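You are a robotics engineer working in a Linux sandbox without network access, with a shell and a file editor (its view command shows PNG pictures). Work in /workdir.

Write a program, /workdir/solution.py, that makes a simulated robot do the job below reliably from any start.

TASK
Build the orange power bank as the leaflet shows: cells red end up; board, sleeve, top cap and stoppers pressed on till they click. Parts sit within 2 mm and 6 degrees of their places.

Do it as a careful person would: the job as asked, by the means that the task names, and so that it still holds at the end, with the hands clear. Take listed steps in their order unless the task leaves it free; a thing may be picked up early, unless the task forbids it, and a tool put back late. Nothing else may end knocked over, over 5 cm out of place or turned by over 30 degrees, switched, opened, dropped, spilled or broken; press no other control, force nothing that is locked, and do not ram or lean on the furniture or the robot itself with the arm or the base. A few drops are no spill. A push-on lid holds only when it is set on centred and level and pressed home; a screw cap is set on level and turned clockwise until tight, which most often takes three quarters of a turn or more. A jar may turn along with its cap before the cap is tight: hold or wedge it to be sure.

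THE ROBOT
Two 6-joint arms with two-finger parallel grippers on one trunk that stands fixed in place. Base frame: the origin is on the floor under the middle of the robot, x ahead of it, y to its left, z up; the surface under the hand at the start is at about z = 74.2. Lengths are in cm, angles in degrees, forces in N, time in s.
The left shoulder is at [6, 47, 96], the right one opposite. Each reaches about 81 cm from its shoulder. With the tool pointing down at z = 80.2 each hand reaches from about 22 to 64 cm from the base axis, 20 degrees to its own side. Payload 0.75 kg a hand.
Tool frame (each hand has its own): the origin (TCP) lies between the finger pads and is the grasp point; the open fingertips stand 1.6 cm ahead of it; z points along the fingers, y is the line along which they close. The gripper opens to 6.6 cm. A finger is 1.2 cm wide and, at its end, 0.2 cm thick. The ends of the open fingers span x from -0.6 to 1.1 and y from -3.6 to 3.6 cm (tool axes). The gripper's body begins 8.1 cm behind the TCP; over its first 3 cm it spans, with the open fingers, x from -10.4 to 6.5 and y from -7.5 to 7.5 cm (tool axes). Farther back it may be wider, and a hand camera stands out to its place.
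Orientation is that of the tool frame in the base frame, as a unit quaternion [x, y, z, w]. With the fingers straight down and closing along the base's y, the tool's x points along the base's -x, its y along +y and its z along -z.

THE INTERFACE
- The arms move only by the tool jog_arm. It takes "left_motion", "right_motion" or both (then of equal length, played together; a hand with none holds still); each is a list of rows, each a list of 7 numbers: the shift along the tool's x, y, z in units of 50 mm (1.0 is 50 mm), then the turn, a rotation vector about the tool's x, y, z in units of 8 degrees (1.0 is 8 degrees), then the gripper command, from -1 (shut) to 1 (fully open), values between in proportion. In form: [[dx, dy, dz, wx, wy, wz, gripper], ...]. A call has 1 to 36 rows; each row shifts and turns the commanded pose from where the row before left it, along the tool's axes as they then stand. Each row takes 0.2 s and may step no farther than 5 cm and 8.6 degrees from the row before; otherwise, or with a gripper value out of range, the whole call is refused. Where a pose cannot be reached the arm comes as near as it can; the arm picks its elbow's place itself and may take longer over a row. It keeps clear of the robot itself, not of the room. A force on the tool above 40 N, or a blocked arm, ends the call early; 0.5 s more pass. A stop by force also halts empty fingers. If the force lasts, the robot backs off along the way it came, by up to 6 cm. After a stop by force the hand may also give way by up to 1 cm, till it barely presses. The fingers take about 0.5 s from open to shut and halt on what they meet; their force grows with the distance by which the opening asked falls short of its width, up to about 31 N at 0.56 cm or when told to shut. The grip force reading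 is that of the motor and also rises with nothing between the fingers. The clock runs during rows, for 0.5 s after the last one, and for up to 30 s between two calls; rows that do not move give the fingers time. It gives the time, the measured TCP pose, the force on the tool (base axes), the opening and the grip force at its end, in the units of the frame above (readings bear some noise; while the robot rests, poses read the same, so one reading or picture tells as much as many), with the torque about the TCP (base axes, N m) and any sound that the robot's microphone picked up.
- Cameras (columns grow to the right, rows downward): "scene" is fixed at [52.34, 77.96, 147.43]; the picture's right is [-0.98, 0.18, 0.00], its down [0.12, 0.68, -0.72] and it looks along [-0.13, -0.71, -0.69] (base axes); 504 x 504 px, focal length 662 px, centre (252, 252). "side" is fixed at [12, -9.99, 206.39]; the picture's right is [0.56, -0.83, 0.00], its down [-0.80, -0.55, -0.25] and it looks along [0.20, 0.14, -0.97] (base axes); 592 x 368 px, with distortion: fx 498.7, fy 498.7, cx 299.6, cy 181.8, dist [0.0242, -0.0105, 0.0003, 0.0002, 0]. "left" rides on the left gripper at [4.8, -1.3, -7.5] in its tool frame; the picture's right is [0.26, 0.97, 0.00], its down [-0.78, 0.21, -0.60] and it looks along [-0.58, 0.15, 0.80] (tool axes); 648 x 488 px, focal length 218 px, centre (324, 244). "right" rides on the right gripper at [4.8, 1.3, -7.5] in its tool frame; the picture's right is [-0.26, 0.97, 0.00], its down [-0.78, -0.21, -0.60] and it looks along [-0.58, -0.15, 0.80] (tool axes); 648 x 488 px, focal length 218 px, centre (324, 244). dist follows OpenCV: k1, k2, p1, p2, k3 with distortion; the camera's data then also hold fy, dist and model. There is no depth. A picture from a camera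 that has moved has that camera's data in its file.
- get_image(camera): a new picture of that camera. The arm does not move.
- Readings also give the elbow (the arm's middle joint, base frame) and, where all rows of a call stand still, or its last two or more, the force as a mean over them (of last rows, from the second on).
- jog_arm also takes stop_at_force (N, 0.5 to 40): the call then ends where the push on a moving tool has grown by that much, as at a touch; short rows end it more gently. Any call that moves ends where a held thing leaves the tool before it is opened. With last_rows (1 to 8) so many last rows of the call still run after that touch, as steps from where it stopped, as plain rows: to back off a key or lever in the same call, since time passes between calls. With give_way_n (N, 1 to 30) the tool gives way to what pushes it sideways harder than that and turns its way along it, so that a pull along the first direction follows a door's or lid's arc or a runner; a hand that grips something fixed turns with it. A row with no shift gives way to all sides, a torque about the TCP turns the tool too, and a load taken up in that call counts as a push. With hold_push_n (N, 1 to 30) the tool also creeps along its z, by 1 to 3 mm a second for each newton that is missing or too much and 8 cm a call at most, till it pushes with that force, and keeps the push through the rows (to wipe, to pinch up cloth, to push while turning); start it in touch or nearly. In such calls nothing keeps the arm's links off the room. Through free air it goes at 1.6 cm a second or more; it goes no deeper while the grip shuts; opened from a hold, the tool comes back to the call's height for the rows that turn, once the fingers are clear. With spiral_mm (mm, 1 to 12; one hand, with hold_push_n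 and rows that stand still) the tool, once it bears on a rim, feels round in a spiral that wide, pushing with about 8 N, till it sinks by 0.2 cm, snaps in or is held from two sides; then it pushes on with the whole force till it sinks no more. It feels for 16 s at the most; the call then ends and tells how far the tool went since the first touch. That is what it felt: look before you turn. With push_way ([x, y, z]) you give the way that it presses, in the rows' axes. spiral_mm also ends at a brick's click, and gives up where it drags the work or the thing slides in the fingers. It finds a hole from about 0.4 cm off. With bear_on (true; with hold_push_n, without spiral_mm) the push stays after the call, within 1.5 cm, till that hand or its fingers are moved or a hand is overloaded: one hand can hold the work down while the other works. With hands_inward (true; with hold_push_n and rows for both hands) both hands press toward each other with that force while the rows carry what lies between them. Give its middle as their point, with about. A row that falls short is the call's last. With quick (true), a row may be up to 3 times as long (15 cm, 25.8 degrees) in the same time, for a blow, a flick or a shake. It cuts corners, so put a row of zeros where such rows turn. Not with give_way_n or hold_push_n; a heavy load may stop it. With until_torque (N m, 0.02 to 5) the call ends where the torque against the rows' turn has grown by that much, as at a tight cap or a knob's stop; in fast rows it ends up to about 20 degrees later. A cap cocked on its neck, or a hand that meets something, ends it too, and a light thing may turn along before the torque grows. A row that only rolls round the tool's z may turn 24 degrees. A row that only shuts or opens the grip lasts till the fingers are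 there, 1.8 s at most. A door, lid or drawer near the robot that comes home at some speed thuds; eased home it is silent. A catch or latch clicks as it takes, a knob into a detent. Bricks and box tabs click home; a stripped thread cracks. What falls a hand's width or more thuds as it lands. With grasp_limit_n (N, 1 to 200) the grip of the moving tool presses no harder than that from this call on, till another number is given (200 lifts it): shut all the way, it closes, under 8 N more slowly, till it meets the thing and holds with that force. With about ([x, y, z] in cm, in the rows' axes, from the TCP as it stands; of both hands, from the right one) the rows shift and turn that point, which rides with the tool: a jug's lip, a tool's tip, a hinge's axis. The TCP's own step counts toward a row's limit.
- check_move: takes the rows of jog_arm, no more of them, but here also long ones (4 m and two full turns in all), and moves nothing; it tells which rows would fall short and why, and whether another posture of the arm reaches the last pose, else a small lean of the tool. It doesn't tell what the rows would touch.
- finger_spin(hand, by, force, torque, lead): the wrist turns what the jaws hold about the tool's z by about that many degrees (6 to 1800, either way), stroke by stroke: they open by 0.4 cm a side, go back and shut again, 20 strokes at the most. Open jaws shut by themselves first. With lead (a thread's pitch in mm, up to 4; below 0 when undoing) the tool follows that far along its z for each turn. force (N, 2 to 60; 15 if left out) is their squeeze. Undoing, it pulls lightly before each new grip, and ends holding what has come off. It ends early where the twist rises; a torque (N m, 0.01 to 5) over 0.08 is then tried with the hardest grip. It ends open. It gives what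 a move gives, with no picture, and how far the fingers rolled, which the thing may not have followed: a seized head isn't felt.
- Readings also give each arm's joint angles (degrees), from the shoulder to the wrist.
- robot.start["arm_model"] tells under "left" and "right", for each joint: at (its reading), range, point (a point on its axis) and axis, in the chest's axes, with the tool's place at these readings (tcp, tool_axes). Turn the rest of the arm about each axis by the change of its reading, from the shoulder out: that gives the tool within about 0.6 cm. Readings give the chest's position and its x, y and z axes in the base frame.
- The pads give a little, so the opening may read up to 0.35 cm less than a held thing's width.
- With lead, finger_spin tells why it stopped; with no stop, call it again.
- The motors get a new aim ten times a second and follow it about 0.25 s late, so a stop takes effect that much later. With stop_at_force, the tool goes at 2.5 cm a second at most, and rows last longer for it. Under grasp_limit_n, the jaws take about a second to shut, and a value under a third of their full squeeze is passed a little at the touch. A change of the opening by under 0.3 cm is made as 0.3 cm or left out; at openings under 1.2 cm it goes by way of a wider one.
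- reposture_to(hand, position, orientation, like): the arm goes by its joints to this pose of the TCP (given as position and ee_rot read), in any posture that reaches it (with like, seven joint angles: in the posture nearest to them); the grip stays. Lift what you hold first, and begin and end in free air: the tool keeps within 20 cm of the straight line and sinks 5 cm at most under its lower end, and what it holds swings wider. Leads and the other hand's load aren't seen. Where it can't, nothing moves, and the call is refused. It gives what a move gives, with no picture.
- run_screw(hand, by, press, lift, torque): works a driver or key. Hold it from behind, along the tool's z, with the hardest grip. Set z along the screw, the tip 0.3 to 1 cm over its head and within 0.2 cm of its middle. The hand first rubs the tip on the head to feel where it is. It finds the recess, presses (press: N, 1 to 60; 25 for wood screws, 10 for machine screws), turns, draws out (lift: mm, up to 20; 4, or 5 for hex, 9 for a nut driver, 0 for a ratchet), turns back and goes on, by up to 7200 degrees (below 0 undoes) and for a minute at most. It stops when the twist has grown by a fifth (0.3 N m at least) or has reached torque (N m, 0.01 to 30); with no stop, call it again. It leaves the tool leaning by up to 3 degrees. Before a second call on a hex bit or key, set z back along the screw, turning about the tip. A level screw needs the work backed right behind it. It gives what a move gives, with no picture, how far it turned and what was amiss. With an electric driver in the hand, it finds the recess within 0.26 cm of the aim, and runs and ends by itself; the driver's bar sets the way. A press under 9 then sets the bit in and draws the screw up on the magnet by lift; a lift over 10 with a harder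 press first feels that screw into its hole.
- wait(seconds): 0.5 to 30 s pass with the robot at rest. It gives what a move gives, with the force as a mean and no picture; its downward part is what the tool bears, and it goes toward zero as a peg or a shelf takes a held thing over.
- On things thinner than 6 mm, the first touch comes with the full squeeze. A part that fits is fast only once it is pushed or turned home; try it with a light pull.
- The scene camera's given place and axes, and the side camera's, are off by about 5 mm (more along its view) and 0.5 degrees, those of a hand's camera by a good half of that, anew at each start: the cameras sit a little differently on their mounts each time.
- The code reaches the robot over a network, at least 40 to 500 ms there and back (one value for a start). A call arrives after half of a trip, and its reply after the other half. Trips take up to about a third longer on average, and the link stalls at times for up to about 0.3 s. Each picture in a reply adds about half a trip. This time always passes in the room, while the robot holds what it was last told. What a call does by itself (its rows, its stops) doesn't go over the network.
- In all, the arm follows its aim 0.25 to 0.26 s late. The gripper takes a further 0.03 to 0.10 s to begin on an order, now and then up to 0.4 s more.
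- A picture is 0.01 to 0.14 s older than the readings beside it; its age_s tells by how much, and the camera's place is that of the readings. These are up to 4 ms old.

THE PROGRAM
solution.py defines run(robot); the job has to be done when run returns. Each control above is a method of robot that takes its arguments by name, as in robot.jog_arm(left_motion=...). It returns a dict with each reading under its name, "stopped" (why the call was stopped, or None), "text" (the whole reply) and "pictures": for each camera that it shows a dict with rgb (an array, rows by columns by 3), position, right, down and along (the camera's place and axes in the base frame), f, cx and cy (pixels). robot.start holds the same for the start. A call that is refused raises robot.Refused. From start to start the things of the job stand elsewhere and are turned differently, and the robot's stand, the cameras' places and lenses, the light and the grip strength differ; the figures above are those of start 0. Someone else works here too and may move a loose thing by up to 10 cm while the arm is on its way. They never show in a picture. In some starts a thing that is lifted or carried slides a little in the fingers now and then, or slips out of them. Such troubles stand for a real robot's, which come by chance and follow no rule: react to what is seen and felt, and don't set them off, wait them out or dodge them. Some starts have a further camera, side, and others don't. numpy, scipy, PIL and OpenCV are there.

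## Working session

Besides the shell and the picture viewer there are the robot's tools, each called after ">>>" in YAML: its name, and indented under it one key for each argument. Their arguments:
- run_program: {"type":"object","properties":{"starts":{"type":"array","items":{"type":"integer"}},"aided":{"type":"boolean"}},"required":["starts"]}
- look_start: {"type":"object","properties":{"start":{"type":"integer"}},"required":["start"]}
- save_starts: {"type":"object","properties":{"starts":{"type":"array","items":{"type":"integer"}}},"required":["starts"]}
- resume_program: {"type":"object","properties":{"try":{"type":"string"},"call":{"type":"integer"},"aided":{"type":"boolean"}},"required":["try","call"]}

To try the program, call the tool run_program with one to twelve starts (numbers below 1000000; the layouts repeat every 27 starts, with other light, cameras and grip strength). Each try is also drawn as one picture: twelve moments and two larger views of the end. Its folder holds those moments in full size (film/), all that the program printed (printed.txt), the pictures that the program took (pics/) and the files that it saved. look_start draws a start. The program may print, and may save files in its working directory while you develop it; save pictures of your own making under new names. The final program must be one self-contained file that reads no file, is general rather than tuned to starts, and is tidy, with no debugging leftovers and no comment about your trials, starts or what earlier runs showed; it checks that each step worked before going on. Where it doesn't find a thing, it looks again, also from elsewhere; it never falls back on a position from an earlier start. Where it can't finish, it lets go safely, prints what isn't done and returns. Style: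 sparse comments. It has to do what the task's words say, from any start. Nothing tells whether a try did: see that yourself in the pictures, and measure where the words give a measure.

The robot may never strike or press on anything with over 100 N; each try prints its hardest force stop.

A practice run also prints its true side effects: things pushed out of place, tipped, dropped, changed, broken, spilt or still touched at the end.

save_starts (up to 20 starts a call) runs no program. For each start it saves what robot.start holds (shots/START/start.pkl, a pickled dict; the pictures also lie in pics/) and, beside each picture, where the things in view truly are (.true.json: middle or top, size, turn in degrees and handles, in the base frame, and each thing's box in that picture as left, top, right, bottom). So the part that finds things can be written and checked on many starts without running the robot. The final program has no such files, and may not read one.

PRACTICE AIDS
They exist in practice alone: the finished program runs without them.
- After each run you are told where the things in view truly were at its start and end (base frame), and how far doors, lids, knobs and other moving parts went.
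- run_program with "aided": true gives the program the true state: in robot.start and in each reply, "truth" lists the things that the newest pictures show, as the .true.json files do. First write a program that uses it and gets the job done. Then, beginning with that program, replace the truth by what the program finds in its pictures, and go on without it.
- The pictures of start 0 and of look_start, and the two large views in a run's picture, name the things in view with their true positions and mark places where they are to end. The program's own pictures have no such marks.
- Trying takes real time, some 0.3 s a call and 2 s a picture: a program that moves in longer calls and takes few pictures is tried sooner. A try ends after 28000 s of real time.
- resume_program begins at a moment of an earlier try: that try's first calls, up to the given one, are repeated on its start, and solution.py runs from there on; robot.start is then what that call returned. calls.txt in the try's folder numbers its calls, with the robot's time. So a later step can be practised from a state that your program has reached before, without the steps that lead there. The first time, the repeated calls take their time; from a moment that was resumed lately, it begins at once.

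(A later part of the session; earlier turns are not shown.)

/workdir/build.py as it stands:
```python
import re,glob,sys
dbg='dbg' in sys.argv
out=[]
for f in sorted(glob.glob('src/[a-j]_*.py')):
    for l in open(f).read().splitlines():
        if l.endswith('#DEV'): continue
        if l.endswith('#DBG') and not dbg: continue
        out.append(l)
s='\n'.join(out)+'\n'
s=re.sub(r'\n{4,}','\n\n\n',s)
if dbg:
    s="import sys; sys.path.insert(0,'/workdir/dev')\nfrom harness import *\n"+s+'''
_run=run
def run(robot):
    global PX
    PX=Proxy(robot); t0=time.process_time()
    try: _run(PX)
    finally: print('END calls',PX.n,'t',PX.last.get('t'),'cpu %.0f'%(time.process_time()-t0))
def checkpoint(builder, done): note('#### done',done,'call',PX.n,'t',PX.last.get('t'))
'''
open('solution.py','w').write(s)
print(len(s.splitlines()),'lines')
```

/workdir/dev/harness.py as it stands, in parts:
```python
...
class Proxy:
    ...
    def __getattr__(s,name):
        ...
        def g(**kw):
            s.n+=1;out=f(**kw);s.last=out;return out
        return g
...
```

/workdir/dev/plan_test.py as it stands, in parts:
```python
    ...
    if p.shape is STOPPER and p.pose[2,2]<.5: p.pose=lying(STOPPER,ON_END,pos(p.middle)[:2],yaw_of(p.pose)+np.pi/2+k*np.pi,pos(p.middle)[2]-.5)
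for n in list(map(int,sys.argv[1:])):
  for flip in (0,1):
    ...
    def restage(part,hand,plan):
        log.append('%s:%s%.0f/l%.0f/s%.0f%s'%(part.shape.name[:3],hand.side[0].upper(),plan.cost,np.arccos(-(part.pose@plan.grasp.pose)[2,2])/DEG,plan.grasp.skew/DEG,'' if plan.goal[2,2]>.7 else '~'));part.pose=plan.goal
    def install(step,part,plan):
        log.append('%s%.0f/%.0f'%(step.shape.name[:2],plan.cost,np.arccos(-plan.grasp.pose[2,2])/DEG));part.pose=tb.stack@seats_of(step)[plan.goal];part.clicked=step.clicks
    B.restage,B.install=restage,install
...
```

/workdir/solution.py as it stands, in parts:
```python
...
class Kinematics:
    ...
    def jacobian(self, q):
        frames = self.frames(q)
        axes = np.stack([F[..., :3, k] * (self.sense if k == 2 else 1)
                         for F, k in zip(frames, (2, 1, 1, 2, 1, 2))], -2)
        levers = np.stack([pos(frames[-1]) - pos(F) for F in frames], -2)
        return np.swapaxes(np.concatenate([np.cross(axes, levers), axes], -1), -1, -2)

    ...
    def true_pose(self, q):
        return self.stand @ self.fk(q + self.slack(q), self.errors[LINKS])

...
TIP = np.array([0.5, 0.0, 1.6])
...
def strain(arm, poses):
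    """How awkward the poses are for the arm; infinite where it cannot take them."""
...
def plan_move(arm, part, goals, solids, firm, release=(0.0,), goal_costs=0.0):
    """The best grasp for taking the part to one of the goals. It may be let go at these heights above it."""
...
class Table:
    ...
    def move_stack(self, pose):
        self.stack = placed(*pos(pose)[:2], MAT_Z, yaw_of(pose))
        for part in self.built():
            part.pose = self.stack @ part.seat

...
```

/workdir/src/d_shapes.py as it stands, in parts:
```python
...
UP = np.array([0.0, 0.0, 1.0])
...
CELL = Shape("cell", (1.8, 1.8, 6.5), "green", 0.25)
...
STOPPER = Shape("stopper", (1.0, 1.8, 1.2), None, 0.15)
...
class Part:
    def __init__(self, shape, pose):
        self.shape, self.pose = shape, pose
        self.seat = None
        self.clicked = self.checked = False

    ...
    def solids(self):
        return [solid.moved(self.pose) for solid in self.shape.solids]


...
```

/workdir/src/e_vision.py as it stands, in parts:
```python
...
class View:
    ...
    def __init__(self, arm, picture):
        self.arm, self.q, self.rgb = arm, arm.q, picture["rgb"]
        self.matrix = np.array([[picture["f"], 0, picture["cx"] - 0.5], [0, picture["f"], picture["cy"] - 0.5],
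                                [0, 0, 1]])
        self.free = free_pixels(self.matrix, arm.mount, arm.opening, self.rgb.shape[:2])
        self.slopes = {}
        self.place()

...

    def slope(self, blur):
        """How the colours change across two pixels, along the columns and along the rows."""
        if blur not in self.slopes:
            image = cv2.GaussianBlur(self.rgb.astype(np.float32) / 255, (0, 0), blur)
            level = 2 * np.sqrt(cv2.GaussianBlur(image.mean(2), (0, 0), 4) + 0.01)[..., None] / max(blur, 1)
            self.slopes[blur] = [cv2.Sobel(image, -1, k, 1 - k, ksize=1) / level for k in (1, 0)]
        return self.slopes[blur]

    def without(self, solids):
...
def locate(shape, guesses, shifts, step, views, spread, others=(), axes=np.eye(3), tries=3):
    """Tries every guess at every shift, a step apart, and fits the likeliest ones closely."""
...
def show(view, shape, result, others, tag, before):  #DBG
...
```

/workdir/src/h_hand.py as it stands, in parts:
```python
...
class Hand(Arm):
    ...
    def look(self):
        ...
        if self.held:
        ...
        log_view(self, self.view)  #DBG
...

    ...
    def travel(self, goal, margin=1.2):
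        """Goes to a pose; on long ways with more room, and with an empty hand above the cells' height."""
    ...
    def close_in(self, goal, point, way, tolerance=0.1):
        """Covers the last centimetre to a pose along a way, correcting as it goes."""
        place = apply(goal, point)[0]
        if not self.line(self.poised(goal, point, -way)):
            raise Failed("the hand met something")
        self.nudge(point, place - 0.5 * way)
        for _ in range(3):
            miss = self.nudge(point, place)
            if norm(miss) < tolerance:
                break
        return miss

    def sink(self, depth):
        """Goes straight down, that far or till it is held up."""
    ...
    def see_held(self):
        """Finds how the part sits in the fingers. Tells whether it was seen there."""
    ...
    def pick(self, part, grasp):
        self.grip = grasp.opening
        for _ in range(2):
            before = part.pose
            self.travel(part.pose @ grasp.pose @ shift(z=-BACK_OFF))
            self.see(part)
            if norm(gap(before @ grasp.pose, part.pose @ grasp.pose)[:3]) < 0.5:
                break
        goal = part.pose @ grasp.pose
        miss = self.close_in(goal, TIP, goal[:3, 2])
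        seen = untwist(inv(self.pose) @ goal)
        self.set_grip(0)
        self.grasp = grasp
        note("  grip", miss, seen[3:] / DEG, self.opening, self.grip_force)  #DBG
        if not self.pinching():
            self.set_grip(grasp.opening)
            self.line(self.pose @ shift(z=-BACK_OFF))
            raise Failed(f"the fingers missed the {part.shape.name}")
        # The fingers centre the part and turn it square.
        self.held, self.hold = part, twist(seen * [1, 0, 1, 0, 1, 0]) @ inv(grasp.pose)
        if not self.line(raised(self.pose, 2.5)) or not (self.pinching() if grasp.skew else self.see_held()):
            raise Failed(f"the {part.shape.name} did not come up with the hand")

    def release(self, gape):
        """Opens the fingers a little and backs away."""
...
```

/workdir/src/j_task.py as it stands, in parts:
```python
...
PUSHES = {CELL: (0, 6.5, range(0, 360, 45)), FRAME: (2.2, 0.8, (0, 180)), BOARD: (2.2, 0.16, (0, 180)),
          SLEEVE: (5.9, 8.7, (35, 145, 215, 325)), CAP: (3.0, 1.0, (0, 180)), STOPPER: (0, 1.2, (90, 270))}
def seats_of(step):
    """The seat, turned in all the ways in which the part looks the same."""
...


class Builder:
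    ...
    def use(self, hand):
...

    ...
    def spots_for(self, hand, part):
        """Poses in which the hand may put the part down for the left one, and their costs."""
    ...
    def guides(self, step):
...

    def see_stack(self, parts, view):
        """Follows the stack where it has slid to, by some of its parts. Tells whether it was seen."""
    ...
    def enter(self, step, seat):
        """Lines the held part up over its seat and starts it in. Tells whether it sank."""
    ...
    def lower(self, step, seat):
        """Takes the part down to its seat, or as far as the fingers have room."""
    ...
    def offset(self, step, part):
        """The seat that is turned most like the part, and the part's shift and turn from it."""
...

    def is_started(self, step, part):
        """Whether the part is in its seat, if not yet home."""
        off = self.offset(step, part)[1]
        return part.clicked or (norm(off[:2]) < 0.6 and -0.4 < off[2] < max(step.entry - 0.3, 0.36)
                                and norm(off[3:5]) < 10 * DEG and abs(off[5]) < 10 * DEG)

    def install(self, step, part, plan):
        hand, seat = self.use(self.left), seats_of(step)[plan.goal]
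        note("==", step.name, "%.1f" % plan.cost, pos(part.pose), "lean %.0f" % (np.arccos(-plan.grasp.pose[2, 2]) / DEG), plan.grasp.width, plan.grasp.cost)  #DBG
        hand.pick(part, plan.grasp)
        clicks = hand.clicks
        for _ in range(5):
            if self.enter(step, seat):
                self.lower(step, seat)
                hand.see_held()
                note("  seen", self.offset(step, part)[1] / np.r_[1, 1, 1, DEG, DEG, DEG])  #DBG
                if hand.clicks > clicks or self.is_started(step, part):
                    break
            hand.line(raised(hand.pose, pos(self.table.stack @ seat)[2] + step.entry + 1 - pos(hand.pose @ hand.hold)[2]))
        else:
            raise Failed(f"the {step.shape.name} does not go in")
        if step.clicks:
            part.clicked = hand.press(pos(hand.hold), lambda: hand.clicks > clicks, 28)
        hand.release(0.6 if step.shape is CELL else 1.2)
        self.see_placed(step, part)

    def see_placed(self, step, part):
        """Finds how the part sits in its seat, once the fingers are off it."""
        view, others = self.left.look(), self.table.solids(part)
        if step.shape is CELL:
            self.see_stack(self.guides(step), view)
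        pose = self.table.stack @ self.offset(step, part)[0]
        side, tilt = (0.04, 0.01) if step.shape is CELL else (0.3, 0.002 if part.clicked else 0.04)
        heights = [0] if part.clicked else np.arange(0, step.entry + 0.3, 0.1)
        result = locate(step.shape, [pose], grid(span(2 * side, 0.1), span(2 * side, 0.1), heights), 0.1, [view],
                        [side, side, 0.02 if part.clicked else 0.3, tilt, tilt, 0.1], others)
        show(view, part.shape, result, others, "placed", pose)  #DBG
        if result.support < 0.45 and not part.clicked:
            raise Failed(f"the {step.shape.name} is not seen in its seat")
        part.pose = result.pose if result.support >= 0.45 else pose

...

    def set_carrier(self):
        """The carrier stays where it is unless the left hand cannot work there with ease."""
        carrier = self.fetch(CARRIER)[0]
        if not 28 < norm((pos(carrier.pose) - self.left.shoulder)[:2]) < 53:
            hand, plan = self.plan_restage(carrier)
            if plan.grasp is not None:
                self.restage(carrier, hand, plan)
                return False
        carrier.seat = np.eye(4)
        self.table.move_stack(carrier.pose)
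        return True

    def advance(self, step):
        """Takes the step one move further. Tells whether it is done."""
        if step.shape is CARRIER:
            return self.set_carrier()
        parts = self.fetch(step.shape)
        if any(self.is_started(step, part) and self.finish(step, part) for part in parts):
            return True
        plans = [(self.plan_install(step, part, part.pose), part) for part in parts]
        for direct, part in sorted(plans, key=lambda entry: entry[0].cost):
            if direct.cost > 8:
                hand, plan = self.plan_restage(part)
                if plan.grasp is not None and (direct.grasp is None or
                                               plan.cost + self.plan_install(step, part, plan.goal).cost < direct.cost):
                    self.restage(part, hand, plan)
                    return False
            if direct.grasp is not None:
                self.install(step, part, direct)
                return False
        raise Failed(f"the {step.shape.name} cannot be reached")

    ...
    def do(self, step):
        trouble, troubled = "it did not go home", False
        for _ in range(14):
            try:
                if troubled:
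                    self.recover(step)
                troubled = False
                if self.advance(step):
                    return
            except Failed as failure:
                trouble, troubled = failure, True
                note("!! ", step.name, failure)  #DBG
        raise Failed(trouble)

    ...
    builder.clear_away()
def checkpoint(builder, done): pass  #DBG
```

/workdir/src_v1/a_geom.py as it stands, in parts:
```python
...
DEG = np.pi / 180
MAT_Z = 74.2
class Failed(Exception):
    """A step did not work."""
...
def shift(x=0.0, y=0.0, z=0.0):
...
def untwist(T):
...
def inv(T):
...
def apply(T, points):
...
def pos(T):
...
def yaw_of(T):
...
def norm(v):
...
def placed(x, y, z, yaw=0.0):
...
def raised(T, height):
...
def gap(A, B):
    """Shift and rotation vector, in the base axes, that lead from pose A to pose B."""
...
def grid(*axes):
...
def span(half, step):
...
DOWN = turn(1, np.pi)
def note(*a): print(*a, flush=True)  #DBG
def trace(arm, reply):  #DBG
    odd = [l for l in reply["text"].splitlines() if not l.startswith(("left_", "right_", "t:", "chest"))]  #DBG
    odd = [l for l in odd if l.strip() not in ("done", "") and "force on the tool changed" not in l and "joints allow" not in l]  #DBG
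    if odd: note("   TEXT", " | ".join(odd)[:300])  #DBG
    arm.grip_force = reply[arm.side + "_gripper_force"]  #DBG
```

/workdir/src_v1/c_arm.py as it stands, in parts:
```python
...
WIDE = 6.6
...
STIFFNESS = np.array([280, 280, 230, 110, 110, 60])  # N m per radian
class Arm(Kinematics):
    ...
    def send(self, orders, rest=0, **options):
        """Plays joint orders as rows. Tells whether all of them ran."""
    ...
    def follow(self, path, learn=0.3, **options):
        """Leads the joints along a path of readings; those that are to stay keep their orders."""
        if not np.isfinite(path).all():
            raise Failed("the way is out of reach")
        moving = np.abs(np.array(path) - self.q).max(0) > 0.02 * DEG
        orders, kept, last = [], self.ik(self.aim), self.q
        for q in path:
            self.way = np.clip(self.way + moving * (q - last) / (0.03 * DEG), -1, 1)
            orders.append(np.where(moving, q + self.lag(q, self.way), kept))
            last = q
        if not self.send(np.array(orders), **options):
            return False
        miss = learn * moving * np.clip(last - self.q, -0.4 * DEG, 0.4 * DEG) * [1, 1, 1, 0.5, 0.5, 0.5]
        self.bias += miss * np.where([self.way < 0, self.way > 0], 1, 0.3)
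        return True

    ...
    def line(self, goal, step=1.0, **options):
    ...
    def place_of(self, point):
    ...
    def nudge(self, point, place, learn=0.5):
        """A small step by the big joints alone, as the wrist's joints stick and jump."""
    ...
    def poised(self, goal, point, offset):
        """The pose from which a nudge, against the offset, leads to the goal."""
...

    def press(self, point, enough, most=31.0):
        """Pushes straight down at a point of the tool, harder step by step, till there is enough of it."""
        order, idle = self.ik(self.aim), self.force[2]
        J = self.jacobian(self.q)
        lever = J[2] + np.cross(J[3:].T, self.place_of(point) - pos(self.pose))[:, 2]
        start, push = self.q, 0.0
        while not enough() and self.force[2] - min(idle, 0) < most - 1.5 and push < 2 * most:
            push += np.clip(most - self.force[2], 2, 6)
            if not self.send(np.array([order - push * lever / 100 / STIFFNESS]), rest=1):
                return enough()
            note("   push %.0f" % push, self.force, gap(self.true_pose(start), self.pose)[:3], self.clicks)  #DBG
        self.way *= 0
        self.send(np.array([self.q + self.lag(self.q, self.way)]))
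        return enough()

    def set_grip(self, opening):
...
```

View /workdir/v/a.png

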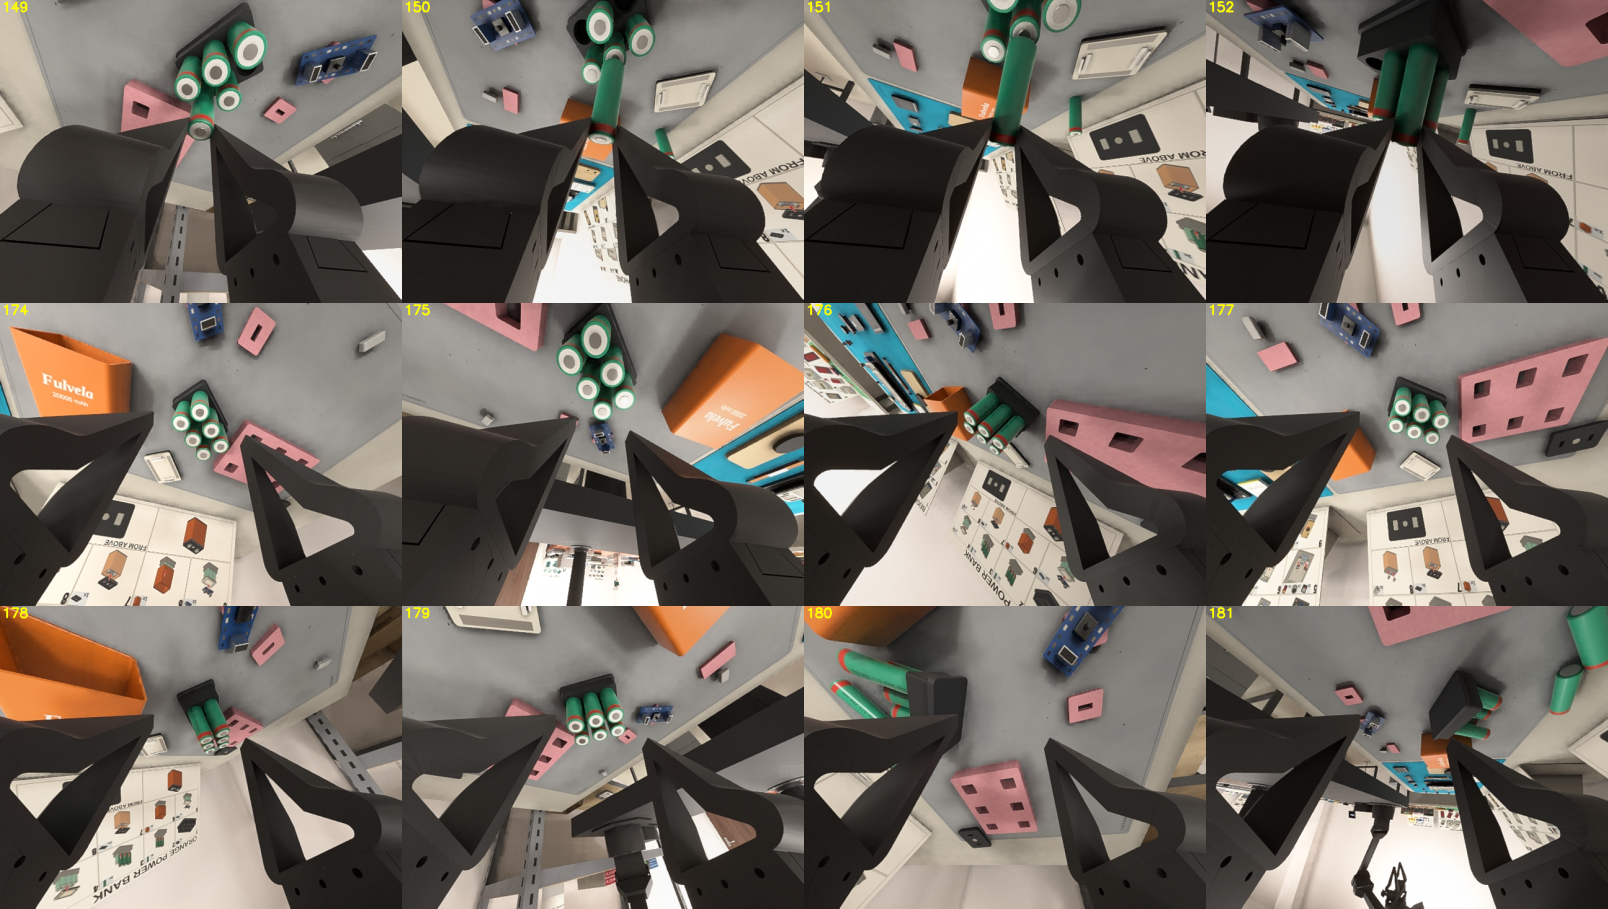

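```bash
cd /workdir; python - <<'EOF'
import re
def sub(f,a,b,n=1):
    s=open('src/'+f).read(); assert a in s,(f,a); open('src/'+f,'w').write(s.replace(a,b) if n==0 else s.replace(a,b,n))
sub('a_geom.py','def note(*a): print(*a, flush=True)  #DBG','''def note(*a):  #DBG
    with open("log.txt", "a") as f: print(*a, file=f)  #DBG''')
sub('a_geom.py','"joints allow" not in l]','"joints allow" not in l and "stops so far" not in l]')
# slopes: bounded memory
sub('e_vision.py','''        if blur not in self.slopes:
            image = cv2.GaussianBlur(self.rgb.astype(np.float32) / 255, (0, 0), blur)
            level = 2 * np.sqrt(cv2.GaussianBlur(image.mean(2), (0, 0), 4) + 0.01)[..., None] / max(blur, 1)
            self.slopes[blur] = [cv2.Sobel(image, -1, k, 1 - k, ksize=1) / level for k in (1, 0)]
        return self.slopes[blur]
''','''        image = cv2.GaussianBlur(self.rgb.astype(np.float32) / 255, (0, 0), blur)
        level = 2 * np.sqrt(cv2.GaussianBlur(image.mean(2), (0, 0), 4) + 0.01)[..., None] / max(blur, 1)
        return [cv2.Sobel(image, -1, k, 1 - k, ksize=1) / level for k in (1, 0)]
''')
sub('e_vision.py','    def slope(self, blur):','    @functools.lru_cache(10)\n    def slope(self, blur):')
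sub('e_vision.py','        self.slopes = {}\n','')
# bias bound, press bound
sub('c_arm.py','''        self.bias += miss * np.where([self.way < 0, self.way > 0], 1, 0.3)
''','''        self.bias = np.clip(self.bias + miss * np.where([self.way < 0, self.way > 0], 1, 0.3), -0.3 * DEG, 0.3 * DEG)
''')
sub('c_arm.py','''        J = self.jacobian(self.q)
        lever = J[2] + np.cross(J[3:].T, self.place_of(point) - pos(self.pose))[:, 2]
        start, push = self.q, 0.0
        while not enough() and self.force[2] - min(idle, 0) < most - 1.5 and push < 2 * most:
            push += np.clip(most - self.force[2], 2, 6)
            if not self.send(np.array([order - push * lever / 100 / STIFFNESS]), rest=1):
                return enough()
            note("   push %.0f" % push, self.force, gap(self.true_pose(start), self.pose)[:3], self.clicks)  #DBG
''','''        J, start, push = self.jacobian(self.q), self.place_of(point), 0.0
        lever = J[2] + np.cross(J[3:].T, start - pos(self.pose))[:, 2]
        while not enough() and self.force[2] - min(idle, 0) < most - 1.5 and push < 2 * most:
            moved = self.place_of(point) - start
            if norm(moved[:2]) > 0.5 or start[2] + moved[2] < floor:
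                break
            push += np.clip(most - self.force[2], 2, 6)
            if not self.send(np.array([order - push * lever / 100 / STIFFNESS]), rest=1):
                return enough()
            note("   push %.0f" % push, self.force, self.place_of(point) - start, "%.2f" % (self.place_of(point)[2] - floor), self.clicks)  #DBG
''')
sub('c_arm.py','''    def press(self, point, enough, most=31.0):
        """Pushes straight down at a point of the tool, harder step by step, till there is enough of it."""''','''    def press(self, point, floor, most, enough):
        """Pushes straight down at a point of the tool, harder step by step, and no deeper than a floor."""''')
sub('d_shapes.py','self.clicked = self.checked = False','self.home = self.checked = False')
sub('h_hand.py','''        place = apply(goal, point)[0]
        if not self.line(self.poised(goal, point, -way)):
            raise Failed("the hand met something")
        self.nudge(point, place - 0.5 * way)
        for _ in range(3):
            miss = self.nudge(point, place)
            if norm(miss) < tolerance:
                break
        return miss
''','''        place, bias = apply(goal, point)[0], self.bias
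        if not self.line(self.poised(goal, point, -way)):
            raise Failed("the hand met something")
        self.nudge(point, place - 0.5 * way)
        for _ in range(3):
            miss = self.nudge(point, place)
            if norm(miss) < tolerance:
                break
        if miss @ way < -0.3:
            self.bias = bias
        return miss
''')
sub('h_hand.py','''        seen = untwist(inv(self.pose) @ goal)
        self.set_grip(0)
        self.grasp = grasp
        note("  grip", miss, seen[3:] / DEG, self.opening, self.grip_force)  #DBG
''','''        seen, self.grasp = untwist(inv(self.pose) @ goal), grasp
        if norm(miss) < 0.45:
            self.set_grip(0)
        note("  grip", miss, seen[3:] / DEG, self.opening, self.grip_force, "bias", self.bias / DEG)  #DBG
''')
s=open('src/j_task.py').read()
a=s.index('    def is_started');b=s.index('    def set_carrier')
s=s[:a]+'''    def is_started(self, step, part):
        """Whether the part is in its seat, if not yet home."""
        off = self.offset(step, part)[1]
        return (norm(off[:2]) < 0.6 and -0.5 < off[2] < max(step.entry - 0.25, 0.36)
                and norm(off[3:5]) < 10 * DEG and abs(off[5]) < 10 * DEG)

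    def install(self, step, part, plan):
        hand, seat = self.use(self.left), seats_of(step)[plan.goal]
        note("==", step.name, "%.1f" % plan.cost, pos(part.pose), "lean %.0f" % (np.arccos(-plan.grasp.pose[2, 2]) / DEG), plan.grasp.width, plan.grasp.cost)  #DBG
        hand.pick(part, plan.grasp)
        clicks, level = hand.clicks, MAT_Z + seat[2, 3]
        for _ in range(5):
            if self.enter(step, seat):
                self.lower(step, seat)
                hand.see_held()
                note("  seen", self.offset(step, part)[1] / np.r_[1, 1, 1, DEG, DEG, DEG])  #DBG
                if hand.clicks > clicks or self.is_started(step, part):
                    break
            hand.line(raised(hand.pose, level + step.entry + 1 - pos(hand.pose @ hand.hold)[2]))
        else:
            raise Failed(f"the {step.shape.name} does not go in")
        if step.clicks:
            part.home = hand.press(pos(hand.hold), level - 0.3, 28, lambda: hand.clicks > clicks)
        else:
            part.home = pos(part.pose)[2] < level + 0.2
        hand.release(0.6 if step.shape is CELL else 1.2)
        self.see_placed(step, part)

    def see_placed(self, step, part):
        """Checks that the part is in its seat, once the fingers are off it."""
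        view, others = self.left.look(), self.table.solids(part)
        if step.shape is CELL:
            self.see_stack(self.guides(step), view)
        seat, off = self.offset(step, part)
        pose = self.table.stack @ seat
        heights = [0] if part.home else np.arange(0, max(off[2], 0) + 0.1, 0.1)
        result = locate(step.shape, [pose], grid(span(0.6, 0.1), span(0.6, 0.1), heights), 0.1, [view],
                        [0.3, 0.3, 0.02] + [0.04 if step.shape is CELL or not part.home else 0.002] * 2 + [0.1], others)
        show(view, part.shape, result, others, "placed", pose)  #DBG
        seen = result.support > 0.45
        part.pose = result.pose if seen else pose
        if step.shape is CELL:
            part.pose = raised(pose, max(pos(part.pose)[2] - pos(pose)[2], 0))
        if not seen and not (part.home and step.clicks):
            part.home = False
            raise Failed(f"the {step.shape.name} is not seen in its seat")

    def push(self, step, part, force):
        """Pushes the part home with the fingertips, and feels how high it stands."""
        hand, (opening, face, yaws) = self.use(self.left), PUSHES[step.shape]
        poses = placed(*apply(part.pose, face * UP)[0], yaw_of(part.pose) + np.array(yaws) * DEG) @ DOWN @ shift(*-TIP)
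        goal = poses[(strain(hand, poses) + norm(gap(hand.pose, poses)[:, 3:]) / 5).argmin()]
        level, clicks = MAT_Z + step.seat[2, 3] + face, hand.clicks
        hand.set_grip(opening)
        hand.travel(raised(goal, 2.2), margin=0.5)
        hand.close_in(raised(goal, 0.6), TIP, -UP)
        hand.sink(hand.place_of(TIP)[2] - level + 0.1)
        hand.press(TIP, level - 0.3, force, lambda: hand.clicks > clicks)
        height = hand.place_of(TIP)[2] - level
        note("  pushed %.2f" % height, hand.force, hand.clicks - clicks)  #DBG
        part.home = hand.clicks > clicks or -0.3 < height < (0.1 if step.clicks and force > 30 else -1 if step.clicks else 0.3)
        hand.line(raised(hand.pose, 2))
        hand.grip = WIDE
        hand.line(raised(hand.pose, 1.5))
        self.see_placed(step, part)

    def finish(self, step, part):
        """Gets a part that is in its seat home."""
        for force in (28, 35) if step.clicks else (16, 28):
            if not part.home:
                self.push(step, part, force)
        if part.home:
            part.seat = self.offset(step, part)[0]
            self.table.move_stack(self.table.stack if step.shape in (CELL, STOPPER) else part.pose @ inv(part.seat))
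        return part.home

'''+s[b:]
s=s.replace("if any(self.is_started(step, part) and self.finish(step, part) for part in parts):","if any((part.home or self.is_started(step, part)) and self.finish(step, part) for part in parts):")
s=s.replace('''                note("!! ", step.name, failure)  #DBG
''','''                note("!! ", step.name, failure); failing(self)  #DBG
''')
s=s.replace('def checkpoint(builder, done): pass  #DBG','def checkpoint(builder, done): pass  #DBG\ndef failing(builder): pass  #DBG')
open('src/j_task.py','w').write(s)
sub('build.py'.join(['../','']),"""def checkpoint(builder, done): note(""","""FAILS=[0]
def failing(builder):
    FAILS[0]+=1; note('   at call',PX.n)
    if FAILS[0]>=%d or PX.n>%d: raise SystemExit('too many failures')
def checkpoint(builder, done): note(""")
s=open('build.py').read()
s=s.replace("PX.last.get('t'))\n'''","PX.last.get('t'))\n'''.replace('>=%d','>='+sys.argv[2]).replace('>%d','>'+sys.argv[3])")
s=s.replace("    try: _run(PX)\n","    try: _run(PX)\n    except SystemExit as e: print(e)\n")
open('build.py','w').write(s)
s=open('dev/harness.py').read()
s=s.replace("s.last=out;return out","s.last=out if 't' in out else s.last\n            if s.n>1100: raise SystemExit('too many calls')\n            return out")
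open('dev/harness.py','w').write(s)
s=open('dev/plan_test.py').read().replace('part.clicked=step.clicks','part.home=True');open('dev/plan_test.py','w').write(s)
EOF
python build.py dbg 2 900; tail -12 solution.py
cat > dev/p3.py <<'EOF'
exec(open('/workdir/dev/plan_test.py').read().replace("log.append('%s:%s%.0f/l","HOOK(B,part,hand,plan);log.append('%s:%s%.0f/l").replace("for n in list","""
def HOOK(B,part,hand,plan):
    if part.shape.name!=os.environ['SH']: return
    tb=B.table;print('from',pos(part.middle),part.pose[2,:3],'yaw %.0f'%(yaw_of(part.pose)/DEG),'to',pos(plan.goal),plan.goal[2,:3],'%.1f'%plan.cost)
    goals,costs=B.spots_for(B.left,part);up=goals[:,2,2]>.7
    print('   goal costs up %.1f other %.1f'%(costs[up].min(),costs[~up].min()))
    p=plan_move(B.left,part,goals[up],tb.solids(part),False,goal_costs=costs[up]);print('   upright plan',p.cost, p.grasp is not None and (p.grasp.cost,p.grasp.width,(part.pose@p.grasp.pose)[2,2]))
    p=plan_move(B.left,part,goals[up],[],False,goal_costs=costs[up]);print('   no solids',p.cost)
for n in list"""))
EOF
(SH=sleeve python dev/p3.py 2 > /tmp/p2.txt 2>&1; SH=stopper python dev/p3.py 21 > /tmp/p21.txt 2>&1) &
```

```text
2041 lines
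_run=run
def run(robot):
    global PX
    PX=Proxy(robot); t0=time.process_time()
    try: _run(PX)
    except SystemExit as e: print(e)
    finally: print('END calls',PX.n,'t',PX.last.get('t'),'cpu %.0f'%(time.process_time()-t0))
FAILS=[0]
def failing(builder):
    FAILS[0]+=1; note('   at call',PX.n)
    if FAILS[0]>=2 or PX.n>900: raise SystemExit('too many failures')
def checkpoint(builder, done): note('#### done',done,'call',PX.n,'t',PX.last.get('t'))
```

>>> run_program:
  starts: [14,1,10,15]
  aided: true

```text
start 14: the program ran to its end; ended at 515 s after 335 calls; force stops 1, the hardest at 40 N; side effects: none; picture: runs/025_start14/film.png
truly, at the start (base frame, cm): cell carrier middle [42.8, 19.0, 75.4], turned -141.0 degrees; lithium cell middle [53.8, 30.0, 77.4], turned 82.0 degrees; lithium cell middle [54.1, 35.4, 77.4], turned 140.0 degrees; lithium cell middle [56.7, 12.2, 77.4], turned 180.0 degrees; lithium cell middle [31.9, 32.3, 77.4], turned 50.0 degrees; lithium cell middle [31.2, 37.4, 77.4], turned 164.0 degrees; lithium cell middle [36.1, 27.9, 77.4], turned -104.0 degrees; contact frame middle [53.5, 19.2, 74.8], turned 39.0 degrees; charger board middle [31.3, 16.0, 75.7], turned 41.0 degrees; case sleeve middle [44.1, 7.7, 76.8], turned -84.0 degrees; top cap middle [53.5, 45.5, 74.7], turned 95.0 degrees; dust stopper middle [26.1, 33.3, 74.8], turned 60.0 degrees; dust stopper middle [28.8, 5.8, 74.8], turned -98.0 degrees; upper cover middle [28.5, -9.0, 74.7], turned -90.0 degrees; back shell middle [45.5, -9.5, 75.1], turned -90.0 degrees; lower cover middle [28.5, -19.0, 74.7], turned -90.0 degrees
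truly, at the end (base frame, cm): cell carrier middle [43.4, 18.6, 75.4], turned -143.0 degrees; lithium cell middle [41.0, 18.2, 77.9], turned 160.0 degrees; lithium cell middle [44.6, 20.8, 77.9], turned -179.0 degrees; lithium cell middle [45.9, 19.1, 77.9], turned 5.0 degrees; lithium cell middle [44.1, 17.7, 77.9], turned 38.0 degrees; lithium cell middle [42.4, 16.4, 77.9], turned 91.0 degrees; lithium cell middle [42.8, 19.5, 77.9], turned -103.0 degrees; contact frame middle [43.4, 18.6, 81.3], turned -143.0 degrees; charger board middle [43.4, 18.6, 82.5], turned 38.0 degrees; case sleeve middle [43.4, 18.6, 79.1], turned -143.0 degrees; top cap middle [43.4, 18.6, 83.4], turned -143.0 degrees; dust stopper middle [26.1, 33.3, 74.8], turned 60.0 degrees; dust stopper middle [28.8, 5.8, 74.8], turned -98.0 degrees; upper cover middle [28.5, -9.0, 74.7], turned -90.0 degrees; back shell middle [45.5, -9.5, 75.1], turned -90.0 degrees; lower cover middle [28.5, -19.0, 74.7], turned -90.0 degrees
too many failures
END calls 335 t 515.3 cpu 63

start 1: the program ran to its end; ended at 704 s after 467 calls; force stops 0; side effects: none; picture: runs/025_start1/film.png
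truly, at the start (base frame, cm): cell carrier middle [39.0, 13.7, 75.4], turned 165.0 degrees; lithium cell middle [49.5, 37.7, 77.4], turned 157.0 degrees; lithium cell middle [50.2, 27.3, 77.4], turned 17.0 degrees; lithium cell middle [49.1, 5.8, 77.4], turned -83.0 degrees; lithium cell middle [41.7, 41.8, 77.4], turned -75.0 degrees; lithium cell middle [34.4, 39.4, 77.4], turned 136.0 degrees; lithium cell middle [36.7, 7.4, 77.4], turned -94.0 degrees; contact frame middle [43.5, -3.8, 74.8], turned 92.0 degrees; charger board middle [30.0, -5.9, 75.0], turned -165.0 degrees; case sleeve middle [53.8, 14.1, 76.8], turned -70.0 degrees; top cap middle [26.7, 6.1, 74.7], turned 161.0 degrees; dust stopper middle [37.7, 33.1, 74.8], turned 150.0 degrees; dust stopper middle [53.4, 5.8, 74.8], turned 57.0 degrees; upper cover middle [28.5, -14.0, 74.7], turned -90.0 degrees; lower cover middle [28.5, -24.0, 74.7], turned -90.0 degrees; back shell middle [45.5, -14.5, 75.1], turned -90.0 degrees
truly, at the end (base frame, cm): cell carrier middle [39.3, 13.3, 75.4], turned 167.0 degrees; lithium cell middle [39.1, 12.2, 77.9], turned 129.0 degrees; lithium cell middle [41.2, 11.7, 77.9], turned 24.0 degrees; lithium cell middle [37.4, 14.9, 77.9], turned -68.0 degrees; lithium cell middle [36.9, 12.7, 77.9], turned -83.0 degrees; lithium cell middle [41.7, 13.8, 77.9], turned -175.0 degrees; lithium cell middle [39.5, 14.3, 77.9], turned -119.0 degrees; contact frame middle [39.3, 13.3, 81.3], turned 167.0 degrees; charger board middle [39.3, 13.3, 82.5], turned 167.0 degrees; case sleeve middle [39.3, 13.3, 79.1], turned -13.0 degrees; top cap middle [39.3, 13.3, 83.4], turned 167.0 degrees; dust stopper middle [37.3, 13.7, 84.0], turned -14.0 degrees; dust stopper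 middle [41.2, 12.9, 84.0], turned -13.0 degrees; speaker box middle [28.5, -37.0, 75.2], turned -90.0 degrees; camera window middle [28.0, -31.0, 75.1], turned -90.0 degrees; lower cover middle [28.5, -24.0, 74.7], turned -90.0 degrees
The power bank is built.
END calls 467 t 704.4 cpu 85

start 10: the program ran to its end; ended at 388 s after 314 calls; force stops 0; side effects: none; picture: runs/025_start10/film.png
truly, at the start (base frame, cm): cell carrier middle [57.5, 22.6, 75.4], turned -103.0 degrees; lithium cell middle [55.7, 38.5, 77.4], turned 106.0 degrees; lithium cell middle [50.0, 24.3, 77.4], turned 100.0 degrees; lithium cell middle [52.4, 7.4, 77.4], turned 28.0 degrees; lithium cell middle [36.6, 27.4, 77.4], turned 137.0 degrees; lithium cell middle [33.8, 34.8, 77.4], turned -128.0 degrees; lithium cell middle [33.8, 11.6, 77.4], turned 8.0 degrees; contact frame middle [45.1, 3.8, 74.8], turned 167.0 degrees; charger board middle [40.1, 12.7, 75.0], turned -1.0 degrees; case sleeve middle [27.5, -4.8, 76.8], turned 166.0 degrees; top cap middle [27.4, 20.7, 74.7], turned 68.0 degrees; dust stopper middle [50.3, 40.0, 74.8], turned 61.0 degrees; dust stopper middle [46.7, 12.7, 74.8], turned -36.0 degrees; upper cover middle [28.5, -14.0, 74.7], turned -90.0 degrees; lower cover middle [28.5, -24.0, 74.7], turned -90.0 degrees; back shell middle [45.5, -14.5, 75.1], turned -90.0 degrees
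truly, at the end (base frame, cm): cell carrier middle [52.5, 16.7, 75.4], turned -44.0 degrees; lithium cell middle [55.7, 38.5, 77.4], turned 106.0 degrees; lithium cell middle [50.0, 24.3, 77.4], turned 100.0 degrees; lithium cell middle [52.4, 7.4, 77.4], turned 28.0 degrees; lithium cell middle [36.6, 27.4, 77.4], turned 137.0 degrees; lithium cell middle [33.8, 34.8, 77.4], turned -128.0 degrees; lithium cell middle [33.8, 11.6, 77.4], turned 8.0 degrees; contact frame middle [45.1, 3.8, 74.8], turned 167.0 degrees; charger board middle [40.1, 12.7, 75.0], turned -1.0 degrees; case sleeve middle [27.5, -4.8, 76.8], turned 166.0 degrees; top cap middle [27.4, 20.7, 74.7], turned 68.0 degrees; dust stopper middle [50.3, 40.0, 74.8], turned 61.0 degrees; dust stopper middle [46.7, 12.7, 74.8], turned -36.0 degrees; speaker box middle [28.5, -37.0, 75.2], turned -90.0 degrees; camera window middle [28.0, -31.0, 75.1], turned -90.0 degrees; board cleaner cap middle [15.0, 71.3, 111.6], turned 0.0 degrees
Stopped: the fingers missed the carrier. Not done: carrier, cell 1, cell 2, cell 3, cell 4, cell 5, cell 6, contact frame, board, sleeve, top cap, stopper 1, stopper 2.
END calls 314 t 387.9 cpu 21

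start 15: the program ran to its end; ended at 537 s after 330 calls; force stops 0; side effects: none; picture: runs/025_start15/film.png
truly, at the start (base frame, cm): cell carrier middle [32.7, 8.7, 75.4], turned 60.0 degrees; lithium cell middle [48.8, 43.7, 77.4], turned 73.0 degrees; lithium cell middle [52.4, 35.3, 77.4], turned 110.0 degrees; lithium cell middle [42.0, -2.8, 77.4], turned 166.0 degrees; lithium cell middle [34.8, 43.0, 77.4], turned -24.0 degrees; lithium cell middle [36.0, 34.5, 77.4], turned 70.0 degrees; lithium cell middle [37.1, 20.5, 77.4], turned 58.0 degrees; contact frame middle [20.9, -0.6, 74.8], turned -169.0 degrees; charger board middle [48.8, 23.4, 75.0], turned 144.0 degrees; case sleeve middle [47.3, 3.3, 76.8], turned -95.0 degrees; top cap middle [22.7, 32.6, 74.7], turned -66.0 degrees; dust stopper middle [41.3, 20.5, 74.8], turned 45.0 degrees; dust stopper middle [33.1, 26.8, 74.8], turned 34.0 degrees; upper cover middle [23.5, -9.0, 74.7], turned -90.0 degrees; back shell middle [40.5, -9.5, 75.1], turned -90.0 degrees; lower cover middle [23.5, -19.0, 74.7], turned -90.0 degrees
truly, at the end (base frame, cm): cell carrier middle [33.0, 8.6, 75.4], turned 61.0 degrees; lithium cell middle [33.1, 11.1, 77.9], turned -53.0 degrees; lithium cell middle [32.9, 6.2, 77.9], turned 122.0 degrees; lithium cell middle [35.0, 10.0, 77.9], turned 71.0 degrees; lithium cell middle [34.0, 8.1, 77.9], turned -47.0 degrees; lithium cell middle [32.1, 9.2, 77.9], turned 35.0 degrees; lithium cell middle [31.0, 7.3, 77.9], turned -17.0 degrees; contact frame middle [33.1, 8.6, 81.3], turned -119.0 degrees; charger board middle [33.1, 8.6, 82.5], turned -119.0 degrees; case sleeve middle [45.8, 11.7, 76.8], turned -15.0 degrees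; top cap middle [22.7, 32.6, 74.7], turned -66.0 degrees; dust stopper middle [41.3, 20.5, 74.8], turned 45.0 degrees; dust stopper middle [33.1, 26.8, 74.8], turned 34.0 degrees; back shell middle [40.5, -9.5, 75.1], turned -90.0 degrees; new battery middle [47.0, -18.5, 75.2], turned -90.0 degrees; flex cable middle [35.0, -19.0, 74.8], turned -90.0 degrees
too many failures
END calls 330 t 536.5 cpu 71
```

```bash
cd /workdir; echo ---14; sed -n '/done 9 /,$p' runs/025_start14/log.txt | grep -v "there?" | cut -c1-200; echo ---10; sed -n '/restage/,$p' runs/025_start10/log.txt | grep -v "there?" | cut -c1-200 | head -24; echo ---15;  sed -n '/done 9 /,$p' runs/025_start15/log.txt | grep -v "there?" | cut -c1-200
```

```text
---14
#### done 9 call 232 t 361.9
== restage sleeve left 14.9 [47.54  8.29 76.8 ] -> [41.15  5.45 74.2 ] [0. 0. 1.] lean 38 skew 0
  see sleeve #56 [-0.07  0.02  0.05] [-0.1 -0.4  0. ] 0.97 84
  grip [ 0.03 -0.09 -0.03] [-0.18  0.18  0.15] 0.14 32.7 bias [[-0.1   0.   -0.15  0.1  -0.05  0.1 ]
 [-0.12 -0.07 -0.14  0.02 -0.03  0.03]]
  held sleeve #57 [ 0.6   0.08 -0.09] [-0.4 -0.2 -0.1] 0.99 24
  held sleeve #58 [ 0.    0.01 -0.05] [-0.   0.1 -0.1] 0.99 23
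  see sleeve #59 [-0.    0.    0.04] [0.2 0.2 0.2] 0.93 82
== sleeve 3.8 [41.16  5.34 74.24] lean 6 5.2 0.0
  see sleeve #60 [0.1  0.   0.04] [-0.1 -0.3 -0.2] 0.94 125
  grip [ 0.1  -0.01  0.03] [ 0.02  0.2  -0.13] 5.1 33.4 bias [[-0.02 -0.08  0.02  0.08 -0.18  0.04]
 [ 0.02 -0.18  0.11  0.09 -0.06  0.01]]
  held sleeve #61 [-0.03  0.02 -0.03] [-0.1  0.3  0.2] 0.93 121
  held sleeve #62 [-0.01 -0.   -0.01] [ 0.  -0.1  0. ] 0.93 119
  stack stack #62 [-0.01  0.02  0.01] [ 0.  -0.  -0.3] 0.78 236
  above [-0.01  0.   -0.01]
  enter [-0.06  0.13 -0.05] [-7.7  5.5 -0.3]
  lower [-0.11  0.05  0.18] [ 0.2 -0.4  8.9] None
  held sleeve #63 [-0.02 -0.02  0.01] [-0.4  0.6 -0.1] 0.96 88
  seen [ 0.05 -0.02  0.19 -0.06  1.17 -0.28]
   push 6 [-3.5  2.4 14.1] [ 0.02  0.02 -0.1 ] 0.39 1
   TEXT heard: snap
   push 12 [ 1.3 -2.6 18.4] [-0.06 -0.04 -0.18] 0.31 2
  placed sleeve #64 [ 0.04 -0.    0.04] [ 0.   0.  -0.1] 0.92 79
#### done 10 call 282 t 435.5
== top cap 5.6 [52.5  45.81 74.2 ] lean 0 5.2 0.0
  see cap #65 [-0.03 -0.02  0.05] [ 0.1 -0.1 -0.2] 0.86 100
  grip [ 0.05 -0.04  0.02] [0.12 0.47 0.44] 5.07 33.5 bias [[-0.2  -0.13  0.27 -0.04 -0.2   0.13]
 [-0.04 -0.19  0.17 -0.01 -0.09  0.1 ]]
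  held cap #66 [-0.01 -0.03 -0.01] [-0.2  0.4 -0.4] 0.84 88
  held cap #67 [-0.01 -0.01 -0.02] [ 0.4 -0.1  0.1] 0.80 89
  stack stack #67 [ 0.03 -0.01 -0.  ] [ 0.  -0.  -0.5] 0.93 27
  above [ 0.07  0.08 -0.05]
  enter [ 0.   -0.08  0.15] [-8.   7.3  3. ]
  lower [-0.01  0.15  0.06] [ 2.8 -1.9 11. ] None
  held cap #68 [ 0.    0.01 -0.01] [0. 0. 0.] 0.95 88
  seen [ 0.1  -0.1   0.06  0.04  0.01  0.12]
   push 6 [-0.8  1.  12.8] [-0.02  0.02 -0.02] 0.34 2
   TEXT heard: snap
   push 12 [-2.4  1.7 15.8] [-0.06  0.04 -0.12] 0.24 3
  placed cap #69 [ 0.05 -0.07  0.02] [ 0. -0.  0.] 0.97 100
#### done 11 call 308 t 471.1
   TEXT left hand out of reach, approached as far as the arm can: row 10 (row 10: the arm would meet the robot's body; short by 0.2 cm and 3.0 degrees)
     hint stopper [27.86  5.86 74.73] [0.05 0.01 1.  ] 0.74 236
  inspect140322970806224 stopper #73 [0.03 0.03 0.05] [ 0.4 -0.2 -0.9] 0.74 236
  inspect140322970811984 stopper #73 [0.03 0.03 0.05] [ 0.4 -0.2 -0.9] 0.74 236
  inspect140322970812240 stopper #73 [0.03 0.03 0.05] [ 0.4 -0.2 -0.9] 0.74 236
  inspect140322970802768 stopper #73 [0.03 0.03 0.05] [ 0.4 -0.2 -0.9] 0.74 236
== stopper 1 3.9 [27.86  5.89 74.13] lean 0 1.0 0.0
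  see stopper #74 [-0.03  0.    0.01] [ 0.  -0.   0.9] 0.78 52
  grip [ 2.02 -3.75 -0.35] [ 1.77 -1.45 -8.93] 2.58 0.1 bias [[ 0.29 -0.3   0.3   0.06 -0.3   0.22]
 [ 0.3  -0.3   0.3   0.19 -0.24  0.3 ]]
!!  stopper 1 the fingers missed the stopper
   at call 326
   TEXT left hand out of reach, approached as far as the arm can: row 1 (row 1: joint 2 at its end (1 is at the shoulder); short by 0.4 cm and 2.0 degrees)
   TEXT left hand out of reach, approached as far as the arm can: row 1 (row 1: joint 2 at its end (1 is at the shoulder); short by 0.3 cm and 6.0 degrees)
   TEXT left hand out of reach, approached as far as the arm can: row 1 (row 1: joint 2 at its end (1 is at the shoulder); short by 2.1 cm and 8.0 degrees)
   TEXT left hand out of reach, approached as far as the arm can: row 1 (row 1: joint 2 at its end (1 is at the shoulder); short by 1.0 cm and 7.0 degrees) | stopped in row 2 (left hand): the force on
!!  stopper 1 the arm was stopped on its way
   at call 335
---10
== restage carrier left 8.9 [57.05 21.6  74.2 ] -> [51.95 15.65 74.2 ] [0. 0. 1.] lean 0 skew 0
  see carrier #15 [-0.05 -0.03  0.07] [-0.1  0.3 -0.1] 0.87 191
  grip [ 0.25 -0.12  0.34] [0.36 0.6  0.22] 4.56 31.7 bias [[ 0.06 -0.14  0.3  -0.14 -0.11  0.1 ]
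 [-0.08 -0.3   0.3   0.04 -0.18  0.13]]
  held carrier #16 [-0.03 -0.03 -0.  ] [ 0.1  0.2 -0.8] 0.89 165
  held carrier #17 [0. 0. 0.] [0.2 0.1 0.1] 0.87 165
  see carrier #18 [ 0.01 -0.02  0.04] [-0.1 -0.1 -0. ] 0.83 190
== restage carrier left 7.6 [52.41 15.41 74.24] -> [51.95 15.65 74.2 ] [0. 0. 1.] lean 6 skew 0
  see carrier #19 [0.01 0.01 0.  ] [ 0.1 -0.1  0.1] 0.84 192
  grip [ 0.26 -0.11  0.2 ] [0.06 0.56 0.1 ] 4.56 32.0 bias [[-0.02 -0.28  0.3  -0.14 -0.3   0.1 ]
 [-0.07 -0.29  0.3   0.01 -0.3   0.16]]
  held carrier #20 [ 0.02 -0.02  0.04] [-0.2  0.6 -0.4] 0.89 164
  held carrier #21 [-0.  0.  0.] [-0.   0.1 -0. ] 0.86 164
  see carrier #22 [ 0.01 -0.02  0.05] [-0.  -0.2  0.1] 0.86 191
== restage carrier left 7.5 [52.12 15.58 74.25] -> [51.95 15.65 74.2 ] [0. 0. 1.] lean 6 skew 0
  see carrier #23 [-0.    0.01  0.02] [0.  0.  0.1] 0.87 192
  grip [-0.02  0.04 -0.02] [ 0.03  0.06 -0.11] 4.56 32.4 bias [[ 0.03 -0.15  0.29 -0.17 -0.24  0.11]
 [-0.01 -0.15  0.25 -0.05 -0.27  0.16]]
  held carrier #24 [ 0.02 -0.02  0.04] [0.1 0.1 0. ] 0.89 159
  held carrier #25 [-0. -0.  0.] [ 0.   0.1 -0. ] 0.85 159
  see carrier #26 [ 0.   -0.03  0.05] [ 0.  -0.1 -0.3] 0.86 192
== restage carrier left 7.5 [52.14 15.5  74.25] -> [51.95 15.65 74.2 ] [0. 0. 1.] lean 6 skew 0
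  see carrier #27 [0.   0.05 0.02] [ 0. -0.  0.] 0.85 192
  grip [ 0.06 -0.05  0.05] [ 0.01  0.09 -0.  ] 4.56 32.0 bias [[ 0.01 -0.19  0.3  -0.16 -0.3   0.01]
---15
#### done 9 call 249 t 390.6
== restage sleeve right 79.6 [50.68  1.87 76.81] -> [46.93  9.52 76.8 ] [0. 1. 0.] lean 32 skew 30
   right (array([0.28, 0.7 ]), 803) [-2.83  0.59 -1.07  1.15 -0.92 -0.22  0.   -0.08 -0.26  0.35 -0.08  0.    0.1   1.53 -2.36  0.33  0.44  0.06 -0.35  0.3  -0.09 -0.62 -0.3  -7.23 -0.93]
== restage sleeve right 79.0 [50.68  1.87 76.81] -> [47.83  8.83 76.8 ] [0. 1. 0.] lean 32 skew 30
  see sleeve #70 [0.01 0.03 0.01] [ 0.2  0.  -0. ] 0.90 84
  grip [0.12 0.15 0.19] [ 0.13  0.26 -0.08] 0.12 32.1 bias [[-0.07  0.08  0.3  -0.3  -0.25  0.3 ]
 [-0.13 -0.13  0.3  -0.3  -0.23  0.3 ]]
  see sleeve #71 [-1.4  -0.21  0.01] [-0.1  0.1 21.5] 0.55 86
== restage sleeve right 28.1 [45.42  9.76 76.8 ] -> [44.75  5.75 74.2 ] [0. 0. 1.] lean 32 skew 0
  see sleeve #72 [-0.42  0.65 -0.  ] [ 0.2 -0.2  9.2] 0.93 66
  see sleeve #73 [-0.02 -0.01  0.02] [0.3 0.2 0.3] 0.96 69
  grip [0.21 0.04 0.31] [-0.38 -0.04 -0.16] 0.11 32.4 bias [[ 0.03  0.05  0.29 -0.24 -0.3   0.02]
 [ 0.01 -0.21  0.27 -0.14 -0.3   0.16]]
  held sleeve #74 [-0.05  0.2  -0.14] [-18.8   4.6  -0.1] 0.31 55
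!!  sleeve the sleeve did not come up with the hand
   at call 310
  held sleeve #75 [-0.05  0.19 -0.15] [-19.    4.5  -0.1] 0.34 55
     hint sleeve [44.07  9.21 76.8 ] [0.01 1.   0.01] 0.80 421
== restage sleeve right 28.5 [45.43 13.34 76.85] -> [44.75  5.75 74.2 ] [0. 0. 1.] lean 33 skew 0
  see sleeve #80 [-0.08 -0.04  0.03] [-0.4 -0.1  0. ] 0.95 73
  grip [0.42 0.2  0.53] [-0.41  0.29 -0.1 ] 2.41 0.0 bias [[ 0.08 -0.07  0.3  -0.22 -0.3  -0.11]
 [ 0.09 -0.3   0.3  -0.11 -0.3   0.11]]
!!  sleeve the fingers missed the sleeve
   at call 330
```

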